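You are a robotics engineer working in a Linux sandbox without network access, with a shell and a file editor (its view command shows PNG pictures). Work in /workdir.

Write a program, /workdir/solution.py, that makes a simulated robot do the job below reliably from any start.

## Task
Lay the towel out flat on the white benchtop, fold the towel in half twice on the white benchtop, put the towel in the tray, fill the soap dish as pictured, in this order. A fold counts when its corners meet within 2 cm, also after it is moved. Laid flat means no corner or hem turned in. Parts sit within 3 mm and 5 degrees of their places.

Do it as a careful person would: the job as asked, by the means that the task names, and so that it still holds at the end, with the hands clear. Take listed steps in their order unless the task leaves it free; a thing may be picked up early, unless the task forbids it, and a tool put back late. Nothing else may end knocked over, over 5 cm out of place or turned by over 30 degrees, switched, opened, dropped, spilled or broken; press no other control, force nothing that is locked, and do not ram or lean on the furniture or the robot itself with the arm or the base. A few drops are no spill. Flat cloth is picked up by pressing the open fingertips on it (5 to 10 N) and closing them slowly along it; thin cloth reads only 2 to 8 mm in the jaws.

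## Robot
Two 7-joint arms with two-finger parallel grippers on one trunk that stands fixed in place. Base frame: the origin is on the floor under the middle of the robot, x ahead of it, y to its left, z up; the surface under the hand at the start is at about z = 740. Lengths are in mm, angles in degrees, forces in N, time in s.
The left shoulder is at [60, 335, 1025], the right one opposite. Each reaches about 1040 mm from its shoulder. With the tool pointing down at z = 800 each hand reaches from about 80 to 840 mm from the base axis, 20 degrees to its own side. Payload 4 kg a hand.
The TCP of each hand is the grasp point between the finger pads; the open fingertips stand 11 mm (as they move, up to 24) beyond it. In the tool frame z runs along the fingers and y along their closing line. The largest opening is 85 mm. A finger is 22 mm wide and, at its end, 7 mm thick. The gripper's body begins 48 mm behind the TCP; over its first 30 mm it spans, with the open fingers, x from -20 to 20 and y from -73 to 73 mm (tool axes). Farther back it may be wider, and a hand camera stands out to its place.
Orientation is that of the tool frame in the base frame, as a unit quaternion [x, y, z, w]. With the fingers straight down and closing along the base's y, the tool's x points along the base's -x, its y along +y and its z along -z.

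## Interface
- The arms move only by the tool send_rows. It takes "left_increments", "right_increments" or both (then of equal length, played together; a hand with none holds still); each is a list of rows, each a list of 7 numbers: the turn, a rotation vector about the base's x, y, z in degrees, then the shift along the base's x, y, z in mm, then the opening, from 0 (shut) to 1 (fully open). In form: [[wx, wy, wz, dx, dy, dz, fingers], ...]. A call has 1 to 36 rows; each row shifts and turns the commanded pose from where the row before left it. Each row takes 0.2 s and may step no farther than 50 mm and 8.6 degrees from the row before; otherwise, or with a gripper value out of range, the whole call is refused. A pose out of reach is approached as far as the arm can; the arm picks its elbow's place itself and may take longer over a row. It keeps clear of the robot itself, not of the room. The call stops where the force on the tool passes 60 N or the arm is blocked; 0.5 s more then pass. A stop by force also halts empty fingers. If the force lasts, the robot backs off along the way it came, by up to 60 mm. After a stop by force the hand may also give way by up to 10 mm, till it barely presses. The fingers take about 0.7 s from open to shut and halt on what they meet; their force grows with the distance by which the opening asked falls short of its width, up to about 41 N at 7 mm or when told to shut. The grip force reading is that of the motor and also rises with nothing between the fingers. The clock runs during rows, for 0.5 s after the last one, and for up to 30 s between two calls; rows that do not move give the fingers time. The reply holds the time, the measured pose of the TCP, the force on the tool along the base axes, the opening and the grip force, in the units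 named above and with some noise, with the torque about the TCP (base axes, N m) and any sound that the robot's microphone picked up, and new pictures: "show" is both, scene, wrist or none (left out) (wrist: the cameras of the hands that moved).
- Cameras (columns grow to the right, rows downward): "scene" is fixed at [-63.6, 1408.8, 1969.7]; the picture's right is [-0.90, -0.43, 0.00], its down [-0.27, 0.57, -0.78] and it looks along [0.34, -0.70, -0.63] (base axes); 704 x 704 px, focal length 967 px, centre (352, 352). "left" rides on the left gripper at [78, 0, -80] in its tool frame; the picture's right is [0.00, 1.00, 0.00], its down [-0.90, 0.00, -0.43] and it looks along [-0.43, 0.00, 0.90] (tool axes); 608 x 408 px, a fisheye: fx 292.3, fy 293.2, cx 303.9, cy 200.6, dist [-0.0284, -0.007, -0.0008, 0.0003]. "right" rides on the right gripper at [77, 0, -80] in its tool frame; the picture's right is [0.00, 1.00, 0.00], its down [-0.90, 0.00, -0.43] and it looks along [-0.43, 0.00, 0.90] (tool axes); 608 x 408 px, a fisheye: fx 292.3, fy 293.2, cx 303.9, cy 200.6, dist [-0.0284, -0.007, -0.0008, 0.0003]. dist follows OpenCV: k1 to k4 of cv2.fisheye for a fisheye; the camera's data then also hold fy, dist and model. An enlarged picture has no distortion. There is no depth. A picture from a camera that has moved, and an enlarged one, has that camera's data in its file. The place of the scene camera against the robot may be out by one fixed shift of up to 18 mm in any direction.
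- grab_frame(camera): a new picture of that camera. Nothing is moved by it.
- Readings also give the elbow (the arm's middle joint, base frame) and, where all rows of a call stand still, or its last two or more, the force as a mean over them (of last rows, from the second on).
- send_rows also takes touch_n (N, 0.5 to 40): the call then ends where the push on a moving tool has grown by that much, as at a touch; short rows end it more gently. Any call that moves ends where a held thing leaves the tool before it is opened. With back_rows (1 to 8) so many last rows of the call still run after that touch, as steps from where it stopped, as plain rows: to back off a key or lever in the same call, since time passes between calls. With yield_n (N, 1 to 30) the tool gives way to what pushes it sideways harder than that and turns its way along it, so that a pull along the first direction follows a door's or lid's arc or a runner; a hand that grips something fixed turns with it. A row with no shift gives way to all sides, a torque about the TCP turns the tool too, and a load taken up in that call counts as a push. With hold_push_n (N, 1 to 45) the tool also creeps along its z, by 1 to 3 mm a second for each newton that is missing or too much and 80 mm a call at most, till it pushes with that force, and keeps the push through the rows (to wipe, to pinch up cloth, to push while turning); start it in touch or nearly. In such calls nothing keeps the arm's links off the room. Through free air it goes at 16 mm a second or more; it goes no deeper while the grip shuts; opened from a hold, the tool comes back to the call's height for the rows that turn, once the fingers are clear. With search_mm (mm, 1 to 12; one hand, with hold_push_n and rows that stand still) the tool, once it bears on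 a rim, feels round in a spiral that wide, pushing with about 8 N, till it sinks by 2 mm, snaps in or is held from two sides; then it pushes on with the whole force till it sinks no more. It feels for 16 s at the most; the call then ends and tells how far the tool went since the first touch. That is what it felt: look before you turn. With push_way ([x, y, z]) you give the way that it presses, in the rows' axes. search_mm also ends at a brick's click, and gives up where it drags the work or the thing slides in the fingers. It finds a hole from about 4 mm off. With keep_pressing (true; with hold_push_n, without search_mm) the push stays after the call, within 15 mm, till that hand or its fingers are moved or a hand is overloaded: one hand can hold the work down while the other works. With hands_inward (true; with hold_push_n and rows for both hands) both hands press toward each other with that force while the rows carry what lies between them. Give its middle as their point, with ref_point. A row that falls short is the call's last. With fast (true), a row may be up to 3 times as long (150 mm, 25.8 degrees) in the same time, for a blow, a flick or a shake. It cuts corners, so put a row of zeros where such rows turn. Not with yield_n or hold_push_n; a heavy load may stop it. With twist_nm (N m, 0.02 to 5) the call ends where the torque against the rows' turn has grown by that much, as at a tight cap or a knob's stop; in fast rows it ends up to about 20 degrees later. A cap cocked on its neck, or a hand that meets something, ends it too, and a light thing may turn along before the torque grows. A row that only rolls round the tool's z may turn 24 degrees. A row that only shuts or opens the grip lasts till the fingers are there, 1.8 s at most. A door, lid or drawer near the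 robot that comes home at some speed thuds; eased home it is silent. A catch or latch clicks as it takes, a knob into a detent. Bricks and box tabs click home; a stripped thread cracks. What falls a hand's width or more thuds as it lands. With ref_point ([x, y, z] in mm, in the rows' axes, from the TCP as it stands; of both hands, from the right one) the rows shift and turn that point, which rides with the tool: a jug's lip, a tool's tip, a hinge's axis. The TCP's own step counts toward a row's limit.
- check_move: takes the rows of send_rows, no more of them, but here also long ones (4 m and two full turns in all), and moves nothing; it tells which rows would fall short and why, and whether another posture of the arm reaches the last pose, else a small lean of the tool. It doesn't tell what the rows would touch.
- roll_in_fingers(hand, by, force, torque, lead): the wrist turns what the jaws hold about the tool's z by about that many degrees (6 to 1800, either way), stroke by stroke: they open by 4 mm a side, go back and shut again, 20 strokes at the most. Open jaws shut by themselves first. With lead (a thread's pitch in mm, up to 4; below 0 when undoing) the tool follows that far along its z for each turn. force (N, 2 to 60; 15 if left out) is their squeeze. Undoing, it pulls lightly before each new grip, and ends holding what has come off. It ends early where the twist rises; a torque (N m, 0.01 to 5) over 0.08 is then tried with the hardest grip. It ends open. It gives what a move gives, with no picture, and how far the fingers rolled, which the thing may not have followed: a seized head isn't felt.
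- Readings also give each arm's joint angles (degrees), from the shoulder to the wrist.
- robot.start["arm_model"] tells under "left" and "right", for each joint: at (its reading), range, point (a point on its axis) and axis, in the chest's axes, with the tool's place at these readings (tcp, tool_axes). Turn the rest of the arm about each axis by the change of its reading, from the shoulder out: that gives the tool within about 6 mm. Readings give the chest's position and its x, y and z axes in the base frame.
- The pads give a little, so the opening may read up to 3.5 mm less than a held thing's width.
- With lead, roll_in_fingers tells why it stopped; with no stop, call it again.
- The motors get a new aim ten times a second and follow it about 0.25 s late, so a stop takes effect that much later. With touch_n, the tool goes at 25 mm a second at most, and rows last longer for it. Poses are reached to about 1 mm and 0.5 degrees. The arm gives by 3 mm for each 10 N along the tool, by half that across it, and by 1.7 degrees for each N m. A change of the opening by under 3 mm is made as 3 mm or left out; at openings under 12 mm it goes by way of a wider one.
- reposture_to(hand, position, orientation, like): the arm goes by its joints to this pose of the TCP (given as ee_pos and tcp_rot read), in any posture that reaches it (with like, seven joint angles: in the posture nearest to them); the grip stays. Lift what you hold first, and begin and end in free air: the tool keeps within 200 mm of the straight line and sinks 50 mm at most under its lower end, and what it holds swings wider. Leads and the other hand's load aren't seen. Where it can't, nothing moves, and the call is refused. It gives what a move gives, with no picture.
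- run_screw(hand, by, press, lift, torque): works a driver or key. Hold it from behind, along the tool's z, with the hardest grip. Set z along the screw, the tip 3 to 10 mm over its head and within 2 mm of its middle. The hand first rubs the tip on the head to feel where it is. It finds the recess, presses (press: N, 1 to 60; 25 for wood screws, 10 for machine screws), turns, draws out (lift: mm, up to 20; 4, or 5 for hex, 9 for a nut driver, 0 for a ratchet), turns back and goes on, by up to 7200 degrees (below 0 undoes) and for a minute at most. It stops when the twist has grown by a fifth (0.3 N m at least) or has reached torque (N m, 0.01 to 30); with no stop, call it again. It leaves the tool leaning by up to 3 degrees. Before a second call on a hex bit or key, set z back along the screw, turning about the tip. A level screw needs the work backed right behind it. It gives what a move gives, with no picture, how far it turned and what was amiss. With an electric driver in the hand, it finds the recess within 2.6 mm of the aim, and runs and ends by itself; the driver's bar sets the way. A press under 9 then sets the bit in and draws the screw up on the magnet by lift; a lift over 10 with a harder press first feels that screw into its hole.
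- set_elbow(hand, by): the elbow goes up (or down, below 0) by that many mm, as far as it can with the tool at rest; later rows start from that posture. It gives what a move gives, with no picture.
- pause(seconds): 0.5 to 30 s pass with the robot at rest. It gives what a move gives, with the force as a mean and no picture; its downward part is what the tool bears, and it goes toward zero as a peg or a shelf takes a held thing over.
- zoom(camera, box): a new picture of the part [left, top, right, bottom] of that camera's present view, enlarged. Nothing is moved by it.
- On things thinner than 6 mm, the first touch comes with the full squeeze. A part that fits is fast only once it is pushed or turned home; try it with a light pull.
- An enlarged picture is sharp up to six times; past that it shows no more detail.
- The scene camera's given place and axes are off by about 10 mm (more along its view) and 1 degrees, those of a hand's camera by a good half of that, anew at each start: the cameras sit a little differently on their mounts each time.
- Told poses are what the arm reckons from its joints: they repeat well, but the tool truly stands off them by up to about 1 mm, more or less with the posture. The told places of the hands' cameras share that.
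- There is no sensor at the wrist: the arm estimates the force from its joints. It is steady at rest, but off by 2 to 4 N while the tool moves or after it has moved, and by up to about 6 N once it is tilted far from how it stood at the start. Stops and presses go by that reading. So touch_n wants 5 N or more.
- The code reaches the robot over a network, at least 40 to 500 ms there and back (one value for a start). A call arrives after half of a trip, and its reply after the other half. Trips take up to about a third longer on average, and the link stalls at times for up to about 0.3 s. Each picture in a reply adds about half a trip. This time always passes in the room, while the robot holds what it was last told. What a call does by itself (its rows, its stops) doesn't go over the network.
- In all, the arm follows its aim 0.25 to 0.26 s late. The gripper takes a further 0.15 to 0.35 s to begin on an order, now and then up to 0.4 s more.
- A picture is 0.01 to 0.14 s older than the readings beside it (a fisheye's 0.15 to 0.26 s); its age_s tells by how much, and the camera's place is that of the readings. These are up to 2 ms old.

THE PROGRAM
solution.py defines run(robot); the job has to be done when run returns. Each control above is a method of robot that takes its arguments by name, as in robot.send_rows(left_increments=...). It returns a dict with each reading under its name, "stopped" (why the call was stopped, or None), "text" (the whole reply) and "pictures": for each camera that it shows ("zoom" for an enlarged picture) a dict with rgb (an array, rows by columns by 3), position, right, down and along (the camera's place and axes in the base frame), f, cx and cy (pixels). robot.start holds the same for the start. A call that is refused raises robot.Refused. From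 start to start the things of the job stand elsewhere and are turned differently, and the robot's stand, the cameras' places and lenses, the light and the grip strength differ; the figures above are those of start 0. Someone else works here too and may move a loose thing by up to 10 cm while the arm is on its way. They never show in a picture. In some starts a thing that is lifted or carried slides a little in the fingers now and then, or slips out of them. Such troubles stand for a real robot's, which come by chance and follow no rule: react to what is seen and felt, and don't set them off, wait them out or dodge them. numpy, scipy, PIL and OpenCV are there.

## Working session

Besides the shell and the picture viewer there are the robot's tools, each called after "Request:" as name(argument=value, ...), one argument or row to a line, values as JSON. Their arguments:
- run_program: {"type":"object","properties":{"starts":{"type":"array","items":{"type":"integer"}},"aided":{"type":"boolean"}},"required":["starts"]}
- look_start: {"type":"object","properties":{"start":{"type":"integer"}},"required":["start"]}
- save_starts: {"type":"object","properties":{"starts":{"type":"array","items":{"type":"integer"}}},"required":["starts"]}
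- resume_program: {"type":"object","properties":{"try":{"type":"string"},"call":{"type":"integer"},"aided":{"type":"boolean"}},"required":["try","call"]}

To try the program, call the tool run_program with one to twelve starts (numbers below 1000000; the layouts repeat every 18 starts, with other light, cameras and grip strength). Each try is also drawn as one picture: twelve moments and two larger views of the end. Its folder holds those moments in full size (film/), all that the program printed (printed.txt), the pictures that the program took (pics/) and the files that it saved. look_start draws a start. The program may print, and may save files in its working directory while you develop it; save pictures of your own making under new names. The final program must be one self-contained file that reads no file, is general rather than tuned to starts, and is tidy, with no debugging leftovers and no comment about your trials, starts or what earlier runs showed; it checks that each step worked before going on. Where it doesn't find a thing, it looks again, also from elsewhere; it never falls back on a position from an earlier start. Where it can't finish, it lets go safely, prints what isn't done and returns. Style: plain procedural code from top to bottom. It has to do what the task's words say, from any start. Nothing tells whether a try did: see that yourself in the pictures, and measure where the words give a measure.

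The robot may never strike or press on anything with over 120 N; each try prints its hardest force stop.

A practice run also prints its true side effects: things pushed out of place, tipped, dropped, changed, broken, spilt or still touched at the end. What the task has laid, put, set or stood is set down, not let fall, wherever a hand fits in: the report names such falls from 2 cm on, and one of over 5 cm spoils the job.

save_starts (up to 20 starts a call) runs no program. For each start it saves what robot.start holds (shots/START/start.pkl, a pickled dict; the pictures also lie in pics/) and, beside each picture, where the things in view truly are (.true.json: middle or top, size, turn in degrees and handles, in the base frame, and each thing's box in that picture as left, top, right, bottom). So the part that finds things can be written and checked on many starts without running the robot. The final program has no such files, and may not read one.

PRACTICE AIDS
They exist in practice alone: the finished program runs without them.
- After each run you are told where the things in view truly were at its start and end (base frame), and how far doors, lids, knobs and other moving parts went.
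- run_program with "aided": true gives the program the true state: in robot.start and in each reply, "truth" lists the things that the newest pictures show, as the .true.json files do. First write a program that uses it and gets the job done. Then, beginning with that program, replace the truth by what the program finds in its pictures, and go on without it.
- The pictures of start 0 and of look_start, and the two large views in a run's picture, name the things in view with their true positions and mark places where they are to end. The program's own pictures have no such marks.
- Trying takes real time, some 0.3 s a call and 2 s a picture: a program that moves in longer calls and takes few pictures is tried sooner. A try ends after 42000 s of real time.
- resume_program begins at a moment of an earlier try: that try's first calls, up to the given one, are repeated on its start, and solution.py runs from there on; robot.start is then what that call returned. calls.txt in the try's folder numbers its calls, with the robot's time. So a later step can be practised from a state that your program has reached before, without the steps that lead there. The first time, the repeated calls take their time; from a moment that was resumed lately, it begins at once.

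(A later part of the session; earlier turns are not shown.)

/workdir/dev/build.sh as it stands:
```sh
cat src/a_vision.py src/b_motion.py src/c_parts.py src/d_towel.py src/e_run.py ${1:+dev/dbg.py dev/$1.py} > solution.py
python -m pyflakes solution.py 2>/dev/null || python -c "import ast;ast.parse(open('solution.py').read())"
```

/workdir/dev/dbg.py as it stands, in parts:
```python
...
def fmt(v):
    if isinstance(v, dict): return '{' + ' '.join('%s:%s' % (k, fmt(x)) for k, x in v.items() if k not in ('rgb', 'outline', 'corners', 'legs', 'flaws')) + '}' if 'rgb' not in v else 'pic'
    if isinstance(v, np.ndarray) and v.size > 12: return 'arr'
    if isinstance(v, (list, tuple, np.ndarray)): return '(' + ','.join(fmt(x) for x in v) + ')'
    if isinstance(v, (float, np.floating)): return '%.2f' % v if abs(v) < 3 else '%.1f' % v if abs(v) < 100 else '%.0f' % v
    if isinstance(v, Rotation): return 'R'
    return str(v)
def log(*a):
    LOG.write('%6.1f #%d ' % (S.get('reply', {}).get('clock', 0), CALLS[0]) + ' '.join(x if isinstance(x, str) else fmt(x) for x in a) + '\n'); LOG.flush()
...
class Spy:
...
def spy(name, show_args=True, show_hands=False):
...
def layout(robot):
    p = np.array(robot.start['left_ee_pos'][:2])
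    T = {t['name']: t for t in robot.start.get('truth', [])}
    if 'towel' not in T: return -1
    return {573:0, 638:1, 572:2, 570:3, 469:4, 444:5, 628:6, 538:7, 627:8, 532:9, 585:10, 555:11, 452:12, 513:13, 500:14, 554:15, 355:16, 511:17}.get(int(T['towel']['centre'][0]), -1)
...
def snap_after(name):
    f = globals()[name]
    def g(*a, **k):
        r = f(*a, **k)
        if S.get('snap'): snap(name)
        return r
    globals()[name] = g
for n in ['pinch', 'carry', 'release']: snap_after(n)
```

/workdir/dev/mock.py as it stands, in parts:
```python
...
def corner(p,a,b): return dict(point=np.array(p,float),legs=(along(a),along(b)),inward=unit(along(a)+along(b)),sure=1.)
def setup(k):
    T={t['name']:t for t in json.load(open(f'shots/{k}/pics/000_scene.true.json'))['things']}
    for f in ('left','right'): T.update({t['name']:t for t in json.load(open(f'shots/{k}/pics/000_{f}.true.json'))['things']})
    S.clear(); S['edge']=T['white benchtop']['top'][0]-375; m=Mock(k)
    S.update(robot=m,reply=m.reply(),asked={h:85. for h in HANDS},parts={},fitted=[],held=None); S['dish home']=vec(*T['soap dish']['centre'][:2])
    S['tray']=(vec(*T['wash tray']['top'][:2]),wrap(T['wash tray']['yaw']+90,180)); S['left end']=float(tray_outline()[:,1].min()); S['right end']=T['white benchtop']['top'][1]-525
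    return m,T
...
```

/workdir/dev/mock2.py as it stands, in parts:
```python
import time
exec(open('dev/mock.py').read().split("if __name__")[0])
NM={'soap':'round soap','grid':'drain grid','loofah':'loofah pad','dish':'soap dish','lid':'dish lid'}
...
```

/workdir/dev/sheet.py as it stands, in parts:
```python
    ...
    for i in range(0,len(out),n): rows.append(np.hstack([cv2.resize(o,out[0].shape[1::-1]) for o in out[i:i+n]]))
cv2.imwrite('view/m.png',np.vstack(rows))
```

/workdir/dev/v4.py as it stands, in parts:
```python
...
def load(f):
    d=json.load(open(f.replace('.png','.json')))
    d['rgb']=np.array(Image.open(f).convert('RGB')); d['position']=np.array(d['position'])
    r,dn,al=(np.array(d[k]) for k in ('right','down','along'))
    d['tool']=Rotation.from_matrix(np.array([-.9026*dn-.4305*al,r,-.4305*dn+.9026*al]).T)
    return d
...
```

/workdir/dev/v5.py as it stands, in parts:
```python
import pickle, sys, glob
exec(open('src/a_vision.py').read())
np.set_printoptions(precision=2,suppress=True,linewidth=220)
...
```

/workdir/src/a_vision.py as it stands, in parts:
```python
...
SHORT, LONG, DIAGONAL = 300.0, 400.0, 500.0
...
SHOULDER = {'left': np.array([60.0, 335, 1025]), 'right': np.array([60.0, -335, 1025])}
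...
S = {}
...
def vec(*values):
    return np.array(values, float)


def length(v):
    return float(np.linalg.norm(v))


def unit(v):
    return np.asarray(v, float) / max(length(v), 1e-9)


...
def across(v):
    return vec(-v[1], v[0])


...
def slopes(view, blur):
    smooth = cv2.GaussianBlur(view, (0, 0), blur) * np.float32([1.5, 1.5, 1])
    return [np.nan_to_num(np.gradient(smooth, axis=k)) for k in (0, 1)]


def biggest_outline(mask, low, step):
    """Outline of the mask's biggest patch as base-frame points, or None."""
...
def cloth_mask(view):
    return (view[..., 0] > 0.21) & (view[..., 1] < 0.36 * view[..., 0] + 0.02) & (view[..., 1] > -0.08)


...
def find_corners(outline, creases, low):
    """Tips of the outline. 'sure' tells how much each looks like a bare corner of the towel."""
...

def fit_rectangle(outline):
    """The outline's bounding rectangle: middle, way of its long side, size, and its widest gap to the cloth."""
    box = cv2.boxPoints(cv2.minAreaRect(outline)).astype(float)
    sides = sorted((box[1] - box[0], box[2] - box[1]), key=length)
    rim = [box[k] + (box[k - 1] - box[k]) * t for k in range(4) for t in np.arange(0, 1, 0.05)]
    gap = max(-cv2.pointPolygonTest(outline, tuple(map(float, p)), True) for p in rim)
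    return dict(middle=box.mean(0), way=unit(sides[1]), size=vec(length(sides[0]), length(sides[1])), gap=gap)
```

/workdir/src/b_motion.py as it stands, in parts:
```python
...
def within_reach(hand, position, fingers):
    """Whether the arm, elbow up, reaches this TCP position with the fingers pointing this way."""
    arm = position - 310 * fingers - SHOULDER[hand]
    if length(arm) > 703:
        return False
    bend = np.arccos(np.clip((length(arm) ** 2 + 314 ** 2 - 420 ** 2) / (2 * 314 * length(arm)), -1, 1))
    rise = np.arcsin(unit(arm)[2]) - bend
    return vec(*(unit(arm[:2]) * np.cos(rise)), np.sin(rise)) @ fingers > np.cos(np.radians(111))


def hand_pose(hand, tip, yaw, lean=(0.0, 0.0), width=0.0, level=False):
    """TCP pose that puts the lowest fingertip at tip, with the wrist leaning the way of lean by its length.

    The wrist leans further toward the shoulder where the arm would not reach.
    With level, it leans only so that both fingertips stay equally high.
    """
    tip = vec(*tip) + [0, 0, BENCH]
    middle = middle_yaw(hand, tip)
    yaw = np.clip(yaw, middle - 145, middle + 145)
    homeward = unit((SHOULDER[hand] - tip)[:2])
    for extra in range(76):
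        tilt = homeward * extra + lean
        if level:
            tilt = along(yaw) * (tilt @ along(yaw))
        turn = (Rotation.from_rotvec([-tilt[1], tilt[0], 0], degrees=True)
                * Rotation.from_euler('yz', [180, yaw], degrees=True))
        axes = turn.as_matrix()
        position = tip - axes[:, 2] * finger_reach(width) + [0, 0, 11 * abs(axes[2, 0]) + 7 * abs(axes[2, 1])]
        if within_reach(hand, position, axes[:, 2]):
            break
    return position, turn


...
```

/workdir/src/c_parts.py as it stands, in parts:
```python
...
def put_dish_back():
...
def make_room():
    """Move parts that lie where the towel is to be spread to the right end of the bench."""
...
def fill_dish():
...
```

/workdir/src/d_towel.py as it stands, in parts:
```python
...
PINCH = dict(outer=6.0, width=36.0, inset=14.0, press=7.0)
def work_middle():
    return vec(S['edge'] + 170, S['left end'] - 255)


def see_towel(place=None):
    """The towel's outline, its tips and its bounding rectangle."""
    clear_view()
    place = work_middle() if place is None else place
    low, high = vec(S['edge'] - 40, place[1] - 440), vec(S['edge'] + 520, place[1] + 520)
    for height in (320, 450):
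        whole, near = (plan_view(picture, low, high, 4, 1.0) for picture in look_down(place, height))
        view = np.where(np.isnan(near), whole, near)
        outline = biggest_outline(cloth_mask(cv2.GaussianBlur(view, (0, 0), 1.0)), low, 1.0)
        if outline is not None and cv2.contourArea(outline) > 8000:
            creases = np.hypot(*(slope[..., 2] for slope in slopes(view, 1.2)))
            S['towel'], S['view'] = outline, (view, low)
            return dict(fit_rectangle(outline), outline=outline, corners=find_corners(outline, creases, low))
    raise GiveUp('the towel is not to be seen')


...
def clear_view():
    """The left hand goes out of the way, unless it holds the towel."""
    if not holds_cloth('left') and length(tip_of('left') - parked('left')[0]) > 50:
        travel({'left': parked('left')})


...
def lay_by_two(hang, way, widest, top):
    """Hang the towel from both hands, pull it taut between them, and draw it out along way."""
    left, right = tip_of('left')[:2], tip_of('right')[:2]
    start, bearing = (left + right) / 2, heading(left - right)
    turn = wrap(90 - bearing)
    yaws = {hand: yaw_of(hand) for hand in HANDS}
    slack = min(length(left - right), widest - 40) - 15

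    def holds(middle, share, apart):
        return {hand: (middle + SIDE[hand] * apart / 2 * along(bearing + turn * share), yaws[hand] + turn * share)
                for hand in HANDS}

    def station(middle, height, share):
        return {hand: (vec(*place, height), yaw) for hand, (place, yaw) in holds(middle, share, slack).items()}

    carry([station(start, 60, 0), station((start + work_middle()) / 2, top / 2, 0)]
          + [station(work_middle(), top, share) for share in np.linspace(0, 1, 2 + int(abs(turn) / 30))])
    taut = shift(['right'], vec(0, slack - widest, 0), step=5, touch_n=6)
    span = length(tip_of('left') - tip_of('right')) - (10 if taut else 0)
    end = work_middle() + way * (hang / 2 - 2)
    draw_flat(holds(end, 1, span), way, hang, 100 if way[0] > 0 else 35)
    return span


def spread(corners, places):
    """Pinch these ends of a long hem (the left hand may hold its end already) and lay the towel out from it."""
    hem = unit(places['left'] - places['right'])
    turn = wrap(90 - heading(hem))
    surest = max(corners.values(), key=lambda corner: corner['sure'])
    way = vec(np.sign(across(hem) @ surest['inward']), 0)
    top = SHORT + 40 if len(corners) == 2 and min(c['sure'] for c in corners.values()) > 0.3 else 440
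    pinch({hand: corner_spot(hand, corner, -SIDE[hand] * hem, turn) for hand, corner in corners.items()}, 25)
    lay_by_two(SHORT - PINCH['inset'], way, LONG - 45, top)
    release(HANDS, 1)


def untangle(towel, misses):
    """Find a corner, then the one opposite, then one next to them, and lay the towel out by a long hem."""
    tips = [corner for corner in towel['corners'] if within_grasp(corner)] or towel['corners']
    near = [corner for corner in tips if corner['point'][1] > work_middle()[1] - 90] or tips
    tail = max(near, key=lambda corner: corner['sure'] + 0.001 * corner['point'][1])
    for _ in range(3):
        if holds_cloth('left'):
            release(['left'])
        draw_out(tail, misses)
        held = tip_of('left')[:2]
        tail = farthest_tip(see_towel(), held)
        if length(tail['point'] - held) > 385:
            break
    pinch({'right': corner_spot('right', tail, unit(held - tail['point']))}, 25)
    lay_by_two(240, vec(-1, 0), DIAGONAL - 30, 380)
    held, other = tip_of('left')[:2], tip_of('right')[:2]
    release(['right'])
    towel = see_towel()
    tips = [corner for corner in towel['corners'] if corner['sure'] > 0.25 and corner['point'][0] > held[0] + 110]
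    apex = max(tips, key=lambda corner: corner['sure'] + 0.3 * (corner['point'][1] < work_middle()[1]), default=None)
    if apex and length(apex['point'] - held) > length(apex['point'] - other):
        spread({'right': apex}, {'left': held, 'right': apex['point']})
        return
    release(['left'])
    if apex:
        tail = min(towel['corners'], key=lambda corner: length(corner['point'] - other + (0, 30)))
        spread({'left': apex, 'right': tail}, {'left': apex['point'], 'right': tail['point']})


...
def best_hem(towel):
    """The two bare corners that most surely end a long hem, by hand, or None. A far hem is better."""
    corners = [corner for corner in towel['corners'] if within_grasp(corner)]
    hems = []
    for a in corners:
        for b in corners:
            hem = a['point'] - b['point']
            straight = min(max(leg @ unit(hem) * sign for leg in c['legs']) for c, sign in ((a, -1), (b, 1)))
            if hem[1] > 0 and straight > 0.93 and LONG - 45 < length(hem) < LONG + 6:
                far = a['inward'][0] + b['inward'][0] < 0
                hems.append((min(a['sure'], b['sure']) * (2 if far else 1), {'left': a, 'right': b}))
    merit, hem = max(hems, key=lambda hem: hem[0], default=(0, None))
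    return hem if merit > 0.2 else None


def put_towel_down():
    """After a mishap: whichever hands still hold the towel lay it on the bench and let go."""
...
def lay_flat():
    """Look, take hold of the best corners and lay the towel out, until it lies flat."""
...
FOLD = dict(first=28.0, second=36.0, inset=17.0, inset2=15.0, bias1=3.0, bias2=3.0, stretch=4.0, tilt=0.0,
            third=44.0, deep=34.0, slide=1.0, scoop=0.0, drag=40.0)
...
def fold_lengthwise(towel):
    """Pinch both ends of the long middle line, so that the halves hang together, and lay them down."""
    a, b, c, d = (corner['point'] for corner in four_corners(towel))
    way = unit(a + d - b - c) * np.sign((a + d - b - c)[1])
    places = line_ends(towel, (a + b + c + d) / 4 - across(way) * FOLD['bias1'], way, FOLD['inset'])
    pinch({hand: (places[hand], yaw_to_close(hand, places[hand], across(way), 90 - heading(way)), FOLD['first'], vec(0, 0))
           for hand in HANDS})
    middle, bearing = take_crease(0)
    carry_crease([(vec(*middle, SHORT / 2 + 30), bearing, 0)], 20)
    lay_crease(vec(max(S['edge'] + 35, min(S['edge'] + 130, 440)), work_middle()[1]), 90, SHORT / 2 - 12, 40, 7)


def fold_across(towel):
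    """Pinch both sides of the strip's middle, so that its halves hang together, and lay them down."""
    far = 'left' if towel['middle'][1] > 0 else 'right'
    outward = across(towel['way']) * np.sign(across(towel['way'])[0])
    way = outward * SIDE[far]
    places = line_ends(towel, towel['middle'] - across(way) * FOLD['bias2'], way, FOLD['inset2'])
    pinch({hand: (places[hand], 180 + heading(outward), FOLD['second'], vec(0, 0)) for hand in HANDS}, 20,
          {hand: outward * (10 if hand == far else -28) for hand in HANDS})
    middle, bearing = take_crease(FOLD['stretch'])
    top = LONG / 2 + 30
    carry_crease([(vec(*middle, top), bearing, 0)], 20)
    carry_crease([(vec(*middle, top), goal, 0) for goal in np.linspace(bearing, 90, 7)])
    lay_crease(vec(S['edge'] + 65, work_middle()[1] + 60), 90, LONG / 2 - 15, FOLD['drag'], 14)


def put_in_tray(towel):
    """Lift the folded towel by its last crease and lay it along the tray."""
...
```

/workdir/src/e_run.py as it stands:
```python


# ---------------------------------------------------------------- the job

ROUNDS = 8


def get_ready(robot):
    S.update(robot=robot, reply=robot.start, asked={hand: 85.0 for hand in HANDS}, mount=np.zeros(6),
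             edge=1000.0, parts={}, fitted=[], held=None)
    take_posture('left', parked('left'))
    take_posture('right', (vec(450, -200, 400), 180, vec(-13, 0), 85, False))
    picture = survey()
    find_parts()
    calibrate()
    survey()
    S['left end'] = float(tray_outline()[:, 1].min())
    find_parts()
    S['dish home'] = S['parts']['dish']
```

```bash
cd /workdir; cat dev/v5.py; cat > dev/v7.py <<'E'
import pickle,glob,re,sys
exec(open('src/a_vision.py').read())
def edge_share(creases, low, a, b):
    way = unit(b - a)
    points = a + np.arange(40, length(b - a) - 110, 4)[:, None, None] * way + np.arange(-14, 15)[:, None] * across(way)
    cells = np.clip((points - low).astype(int), 0, np.array(creases.shape) - 1)
    return np.clip(creases[cells[..., 0], cells[..., 1]].max(1) / 0.04, 0, 1).mean()
ims=[]
for f in sorted(glob.glob('runs/01[01]_start*/v*.pkl')):
    d=pickle.load(open(f,'rb'))
    if not d['holds'] or d['left'][2]>20: continue
    view=d['view'].astype(np.float32); low=d['low']
    o=biggest_outline(cloth_mask(cv2.GaussianBlur(view,(0,0),1.)),low,1.)
    cr=np.hypot(*(s[...,2] for s in slopes(view,1.2))); C=find_corners(o,cr,low); held=d['left'][:2]
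    tail=max(C,key=lambda c:length(c['point']-held))['point']
    tips=[c for c in C if c['sure']>.25 and c['point'][0]>held[0]+110]
    if len(tips)<2: continue
    both=np.maximum(cr,np.hypot(*(s[...,0] for s in slopes(view,1.2))))
    im=cv2.imread(f.replace('pkl','jpg')); H,W=view.shape[:2]
    px=lambda p:(int(W-1-(p[1]-low[1]))-130,int(H-1-(p[0]-low[0])))
    for c in tips:
        e=max((held,tail),key=lambda q:length(q-c['point'])); s=edge_share(both,low,c['point'],e)
        cv2.putText(im,'%.2f'%s,(px(c['point'])[0]-40,px(c['point'])[1]-30),0,1.1,(0,0,0),3); cv2.line(im,px(c['point']),px(e),(255,255,0),1)
    ims.append(cv2.resize(im[170:,30:],None,fx=.42,fy=.42,interpolation=cv2.INTER_AREA))
print(len(ims)); ims=[cv2.resize(i,ims[0].shape[1::-1]) for i in ims]
while len(ims)%5: ims.append(ims[0]*0)
cv2.imwrite('view/m.png',np.vstack([np.hstack(ims[i:i+5]) for i in range(0,len(ims),5)]))
E
python dev/v7.py
```

```text
import pickle, sys, glob
exec(open('src/a_vision.py').read())
np.set_printoptions(precision=2,suppress=True,linewidth=220)
def get(f):
    d=pickle.load(open(f,'rb')); v=d['view'].astype(np.float32); low=d['low']
    o=biggest_outline(cloth_mask(cv2.GaussianBlur(v,(0,0),1.)),low,1.)
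    cr=np.hypot(*(s[...,2] for s in slopes(v,1.2)))
    d.update(view=v,outline=o,creases=cr,corners=find_corners(o,cr,low),true=np.array(d['truth']['own_corners']))
    return d
if __name__=='__main__':
  for k in range(12):
    for f in sorted(glob.glob(f'runs/010_start{k}/v*.pkl')):
        d=get(f)
        if not d['holds']: continue
        h=d['left'][:2]; T=d['true']; dist=np.linalg.norm(T[:,:2]-h,axis=1); i=dist.argmin()
        far=d['outline'][np.linalg.norm(d['outline']-h,axis=1).argmax()]; e=np.linalg.norm(T[:,:2]-far,axis=1)
        s=' '.join('[d%.0f s%.2f c%d:%.0f st%.2f]'%(length(c['point']-h),c['sure'],np.linalg.norm(T[:,:2]-c['point'],axis=1).argmin(),np.linalg.norm(T[:,:2]-c['point'],axis=1).min(),max(l@unit(h-c['point']) for l in c['legs'])) for c in d['corners'] if length(c['point']-h)>150 and c['sure']>.05)
        print(k,f[-6:-4],'held c%d:%.0f'%(i,dist[i]),'tail %.0f c%d:%.0f'%(length(far-h),e.argmin(),e.min()),s)
10
```

View /workdir/view/m.png

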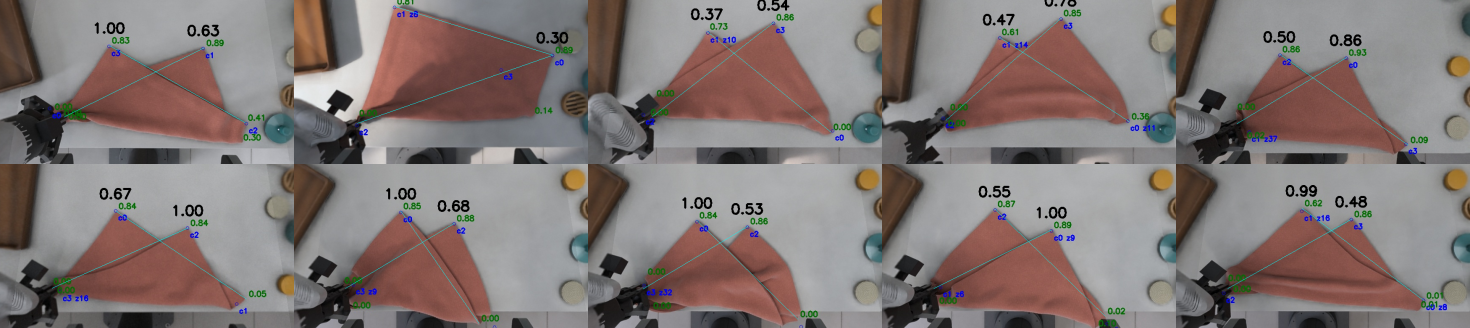

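```bash
cd /workdir; python - <<'E'
s=open('src/a_vision.py').read()
s=s.replace('''def fit_rectangle(outline):''','''def edge_share(towel, a, b):
    """How much of the way from a to b runs along a visible edge: a hem that nothing lies over."""
    way = unit(b - a)
    points = a + np.linspace(40, 290, 64)[:, None, None] * way + np.arange(-14, 15)[:, None] * across(way)
    cells = np.clip((points - towel['low']).astype(int), 0, np.array(towel['edges'].shape) - 1)
    return float(np.clip(towel['edges'][cells[..., 0], cells[..., 1]].max(1) / 0.04, 0, 1).mean())


def fit_rectangle(outline):''')
open('src/a_vision.py','w').write(s)
s=open('src/d_towel.py').read()
s=s.replace('''            creases = np.hypot(*(slope[..., 2] for slope in slopes(view, 1.2)))
            S['towel'], S['view'] = outline, (view, low)
            return dict(fit_rectangle(outline), outline=outline, corners=find_corners(outline, creases, low))''','''            edges = np.hypot(*slopes(view, 1.2))
            S['towel'], S['view'] = outline, (view, low)
            return dict(fit_rectangle(outline), outline=outline, corners=find_corners(outline, edges[..., 2], low),
                        edges=edges.max(-1), low=low)''')
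s=s.replace('''    end = work_middle() + way * (hang / 2 - 2)
''','''    end = work_middle() + way * (SHORT / 2 - 9 if hang > 250 else 95)
''')
s=s.replace('''    apex = max(tips, key=lambda corner: corner['sure'] + 0.3 * (corner['point'][1] < work_middle()[1]), default=None)
    if apex and length(apex['point'] - held) > length(apex['point'] - other):''','''
    def hem_end(corner):
        return max((held, other), key=lambda end: length(end - corner['point']))

    apex = max(tips, key=lambda c: edge_share(towel, c['point'], hem_end(c)) + 0.2 * c['sure'], default=None)
    if apex and hem_end(apex) is held:''')
s=s.replace('''tail = min(towel['corners'], key=lambda corner: length(corner['point'] - other + (0, 30)))''','''tail = min(towel['corners'], key=lambda corner: length(corner['point'] - other + (0, 30)) - 130 * corner['sure'])''')
s=s.replace('''                far = a['inward'][0] + b['inward'][0] < 0
                hems.append((min(a['sure'], b['sure']) * (2 if far else 1), {'left': a, 'right': b}))''','''                fresh = (a['inward'][0] + b['inward'][0]) * S['drawn'] > 0
                bare = min(edge_share(towel, a['point'], b['point']), edge_share(towel, b['point'], a['point']))
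                hems.append((min(a['sure'], b['sure']) * bare ** 3 * (2.5 if fresh else 1), {'left': a, 'right': b}))''')
s=s.replace("by hand, or None. A far hem is better.","by hand, or None. Not the hem held last, if it can be helped.")
s=s.replace('''    lay_by_two(SHORT - PINCH['inset'], way, LONG - 45, top)
''','''    lay_by_two(SHORT - PINCH['inset'], way, LONG - 45, top)
    S['drawn'] = way[0]
''')
s=s.replace("min(S['edge'] + 130, 440)","min(S['edge'] + 130, 425)").replace("(10 if hand == far else -28)","(9 if hand == far else -28)")
open('src/d_towel.py','w').write(s)
s=open('src/e_run.py').read()
s=s.replace("held=None)","held=None, drawn=-1)")
open('src/e_run.py','w').write(s)
s=open('src/b_motion.py').read()
s=s.replace('''    homeward = unit((SHOULDER[hand] - tip)[:2])
''','''    homeward = unit((SHOULDER[hand] - tip)[:2]) * (1 if length((SHOULDER[hand] - tip)[:2]) > 380 else -1)
''').replace("    if length(arm) > 703:","    if not 262 < length(arm) < 703:").replace("leans further toward the shoulder where","leans further toward the shoulder, or away from it, where")
open('src/b_motion.py','w').write(s)
s=open('dev/dbg.py').read()
s=s.replace("'flaws')","'flaws', 'edges', 'low')")
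s=s.replace("for n in ['pinch', 'carry', 'release']: snap_after(n)","for n in ['pinch', 'carry_crease', 'lay_crease']: snap_after(n)\nspy('carry_crease', False, True)")
open('dev/dbg.py','w').write(s)
s=open('dev/mock.py').read().replace("held=None)","held=None,drawn=-1)"); open('dev/mock.py','w').write(s)
E
cat > dev/x1.py <<'E'
for n in ['fold_lengthwise', 'fold_across', 'put_in_tray']: spy(n, 2)
spy('look_in_dish')
ROUNDS = 4
VAR = [dict(slide=1., deep=34., scoop=0.), dict(slide=1., deep=34., scoop=12.), dict(slide=0., deep=40., scoop=0.)]
def run(robot):
    k = layout(robot); S['id'] = 's%d' % k
    n = [0,1,2,3,4,5,7,8,9,10,11,15].index(k)
    try:
        get_ready(Spy(robot)); log('ready', S['edge'], S['right end'], S['left end'], S['parts'])
        make_room(); log('room', S['parts'])
        t = lay_flat(); print('FLAT', VIEWS[0])
        if n % 2: FOLD.update(tilt=30., bias1=2., bias2=1.)
        S['snap'] = 1; fold_lengthwise(t)
        fold_across(see_towel())
        FOLD.update(VAR[n // 2 % 3], tilt=0.); log('VAR', n // 2 % 3)
        tray = S['tray']; S['tray'] = (vec(S['edge'] + 160, work_middle()[1] + 70), 0.)
        try: put_in_tray(see_towel())
        finally: S['tray'] = tray
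        FOLD.update(VAR[(n // 2 + 1) % 3]); log('VAR', (n // 2 + 1) % 3)
        put_in_tray(see_towel())
        see_towel(S['tray'][0] - (0, 200))
    except Exception as e:
        log(traceback.format_exc()); print(repr(e))
    try:
        S['snap'] = 0; put_towel_down(); clear_view()
        put_dish_back()
        fill_dish(); print('FILLED')
    except Exception as e:
        log(traceback.format_exc()); print(repr(e))
E
python dev/mock.py | head -3; sh dev/build.sh x1
```

```text
0 f1 r630 n365 l13 x330 | f2 r701 n139 l28 x270 | tray r703 n137 l65 x330 90
1 f1 r700 n366 l13 x330 | f2 r701 n139 l29 x305 | tray r700 n137 l31 x330 90
2 f1 r661 n366 l13 x330 | f2 r644 n139 l28 x270 | tray r700 n137 l37 x330 90
```

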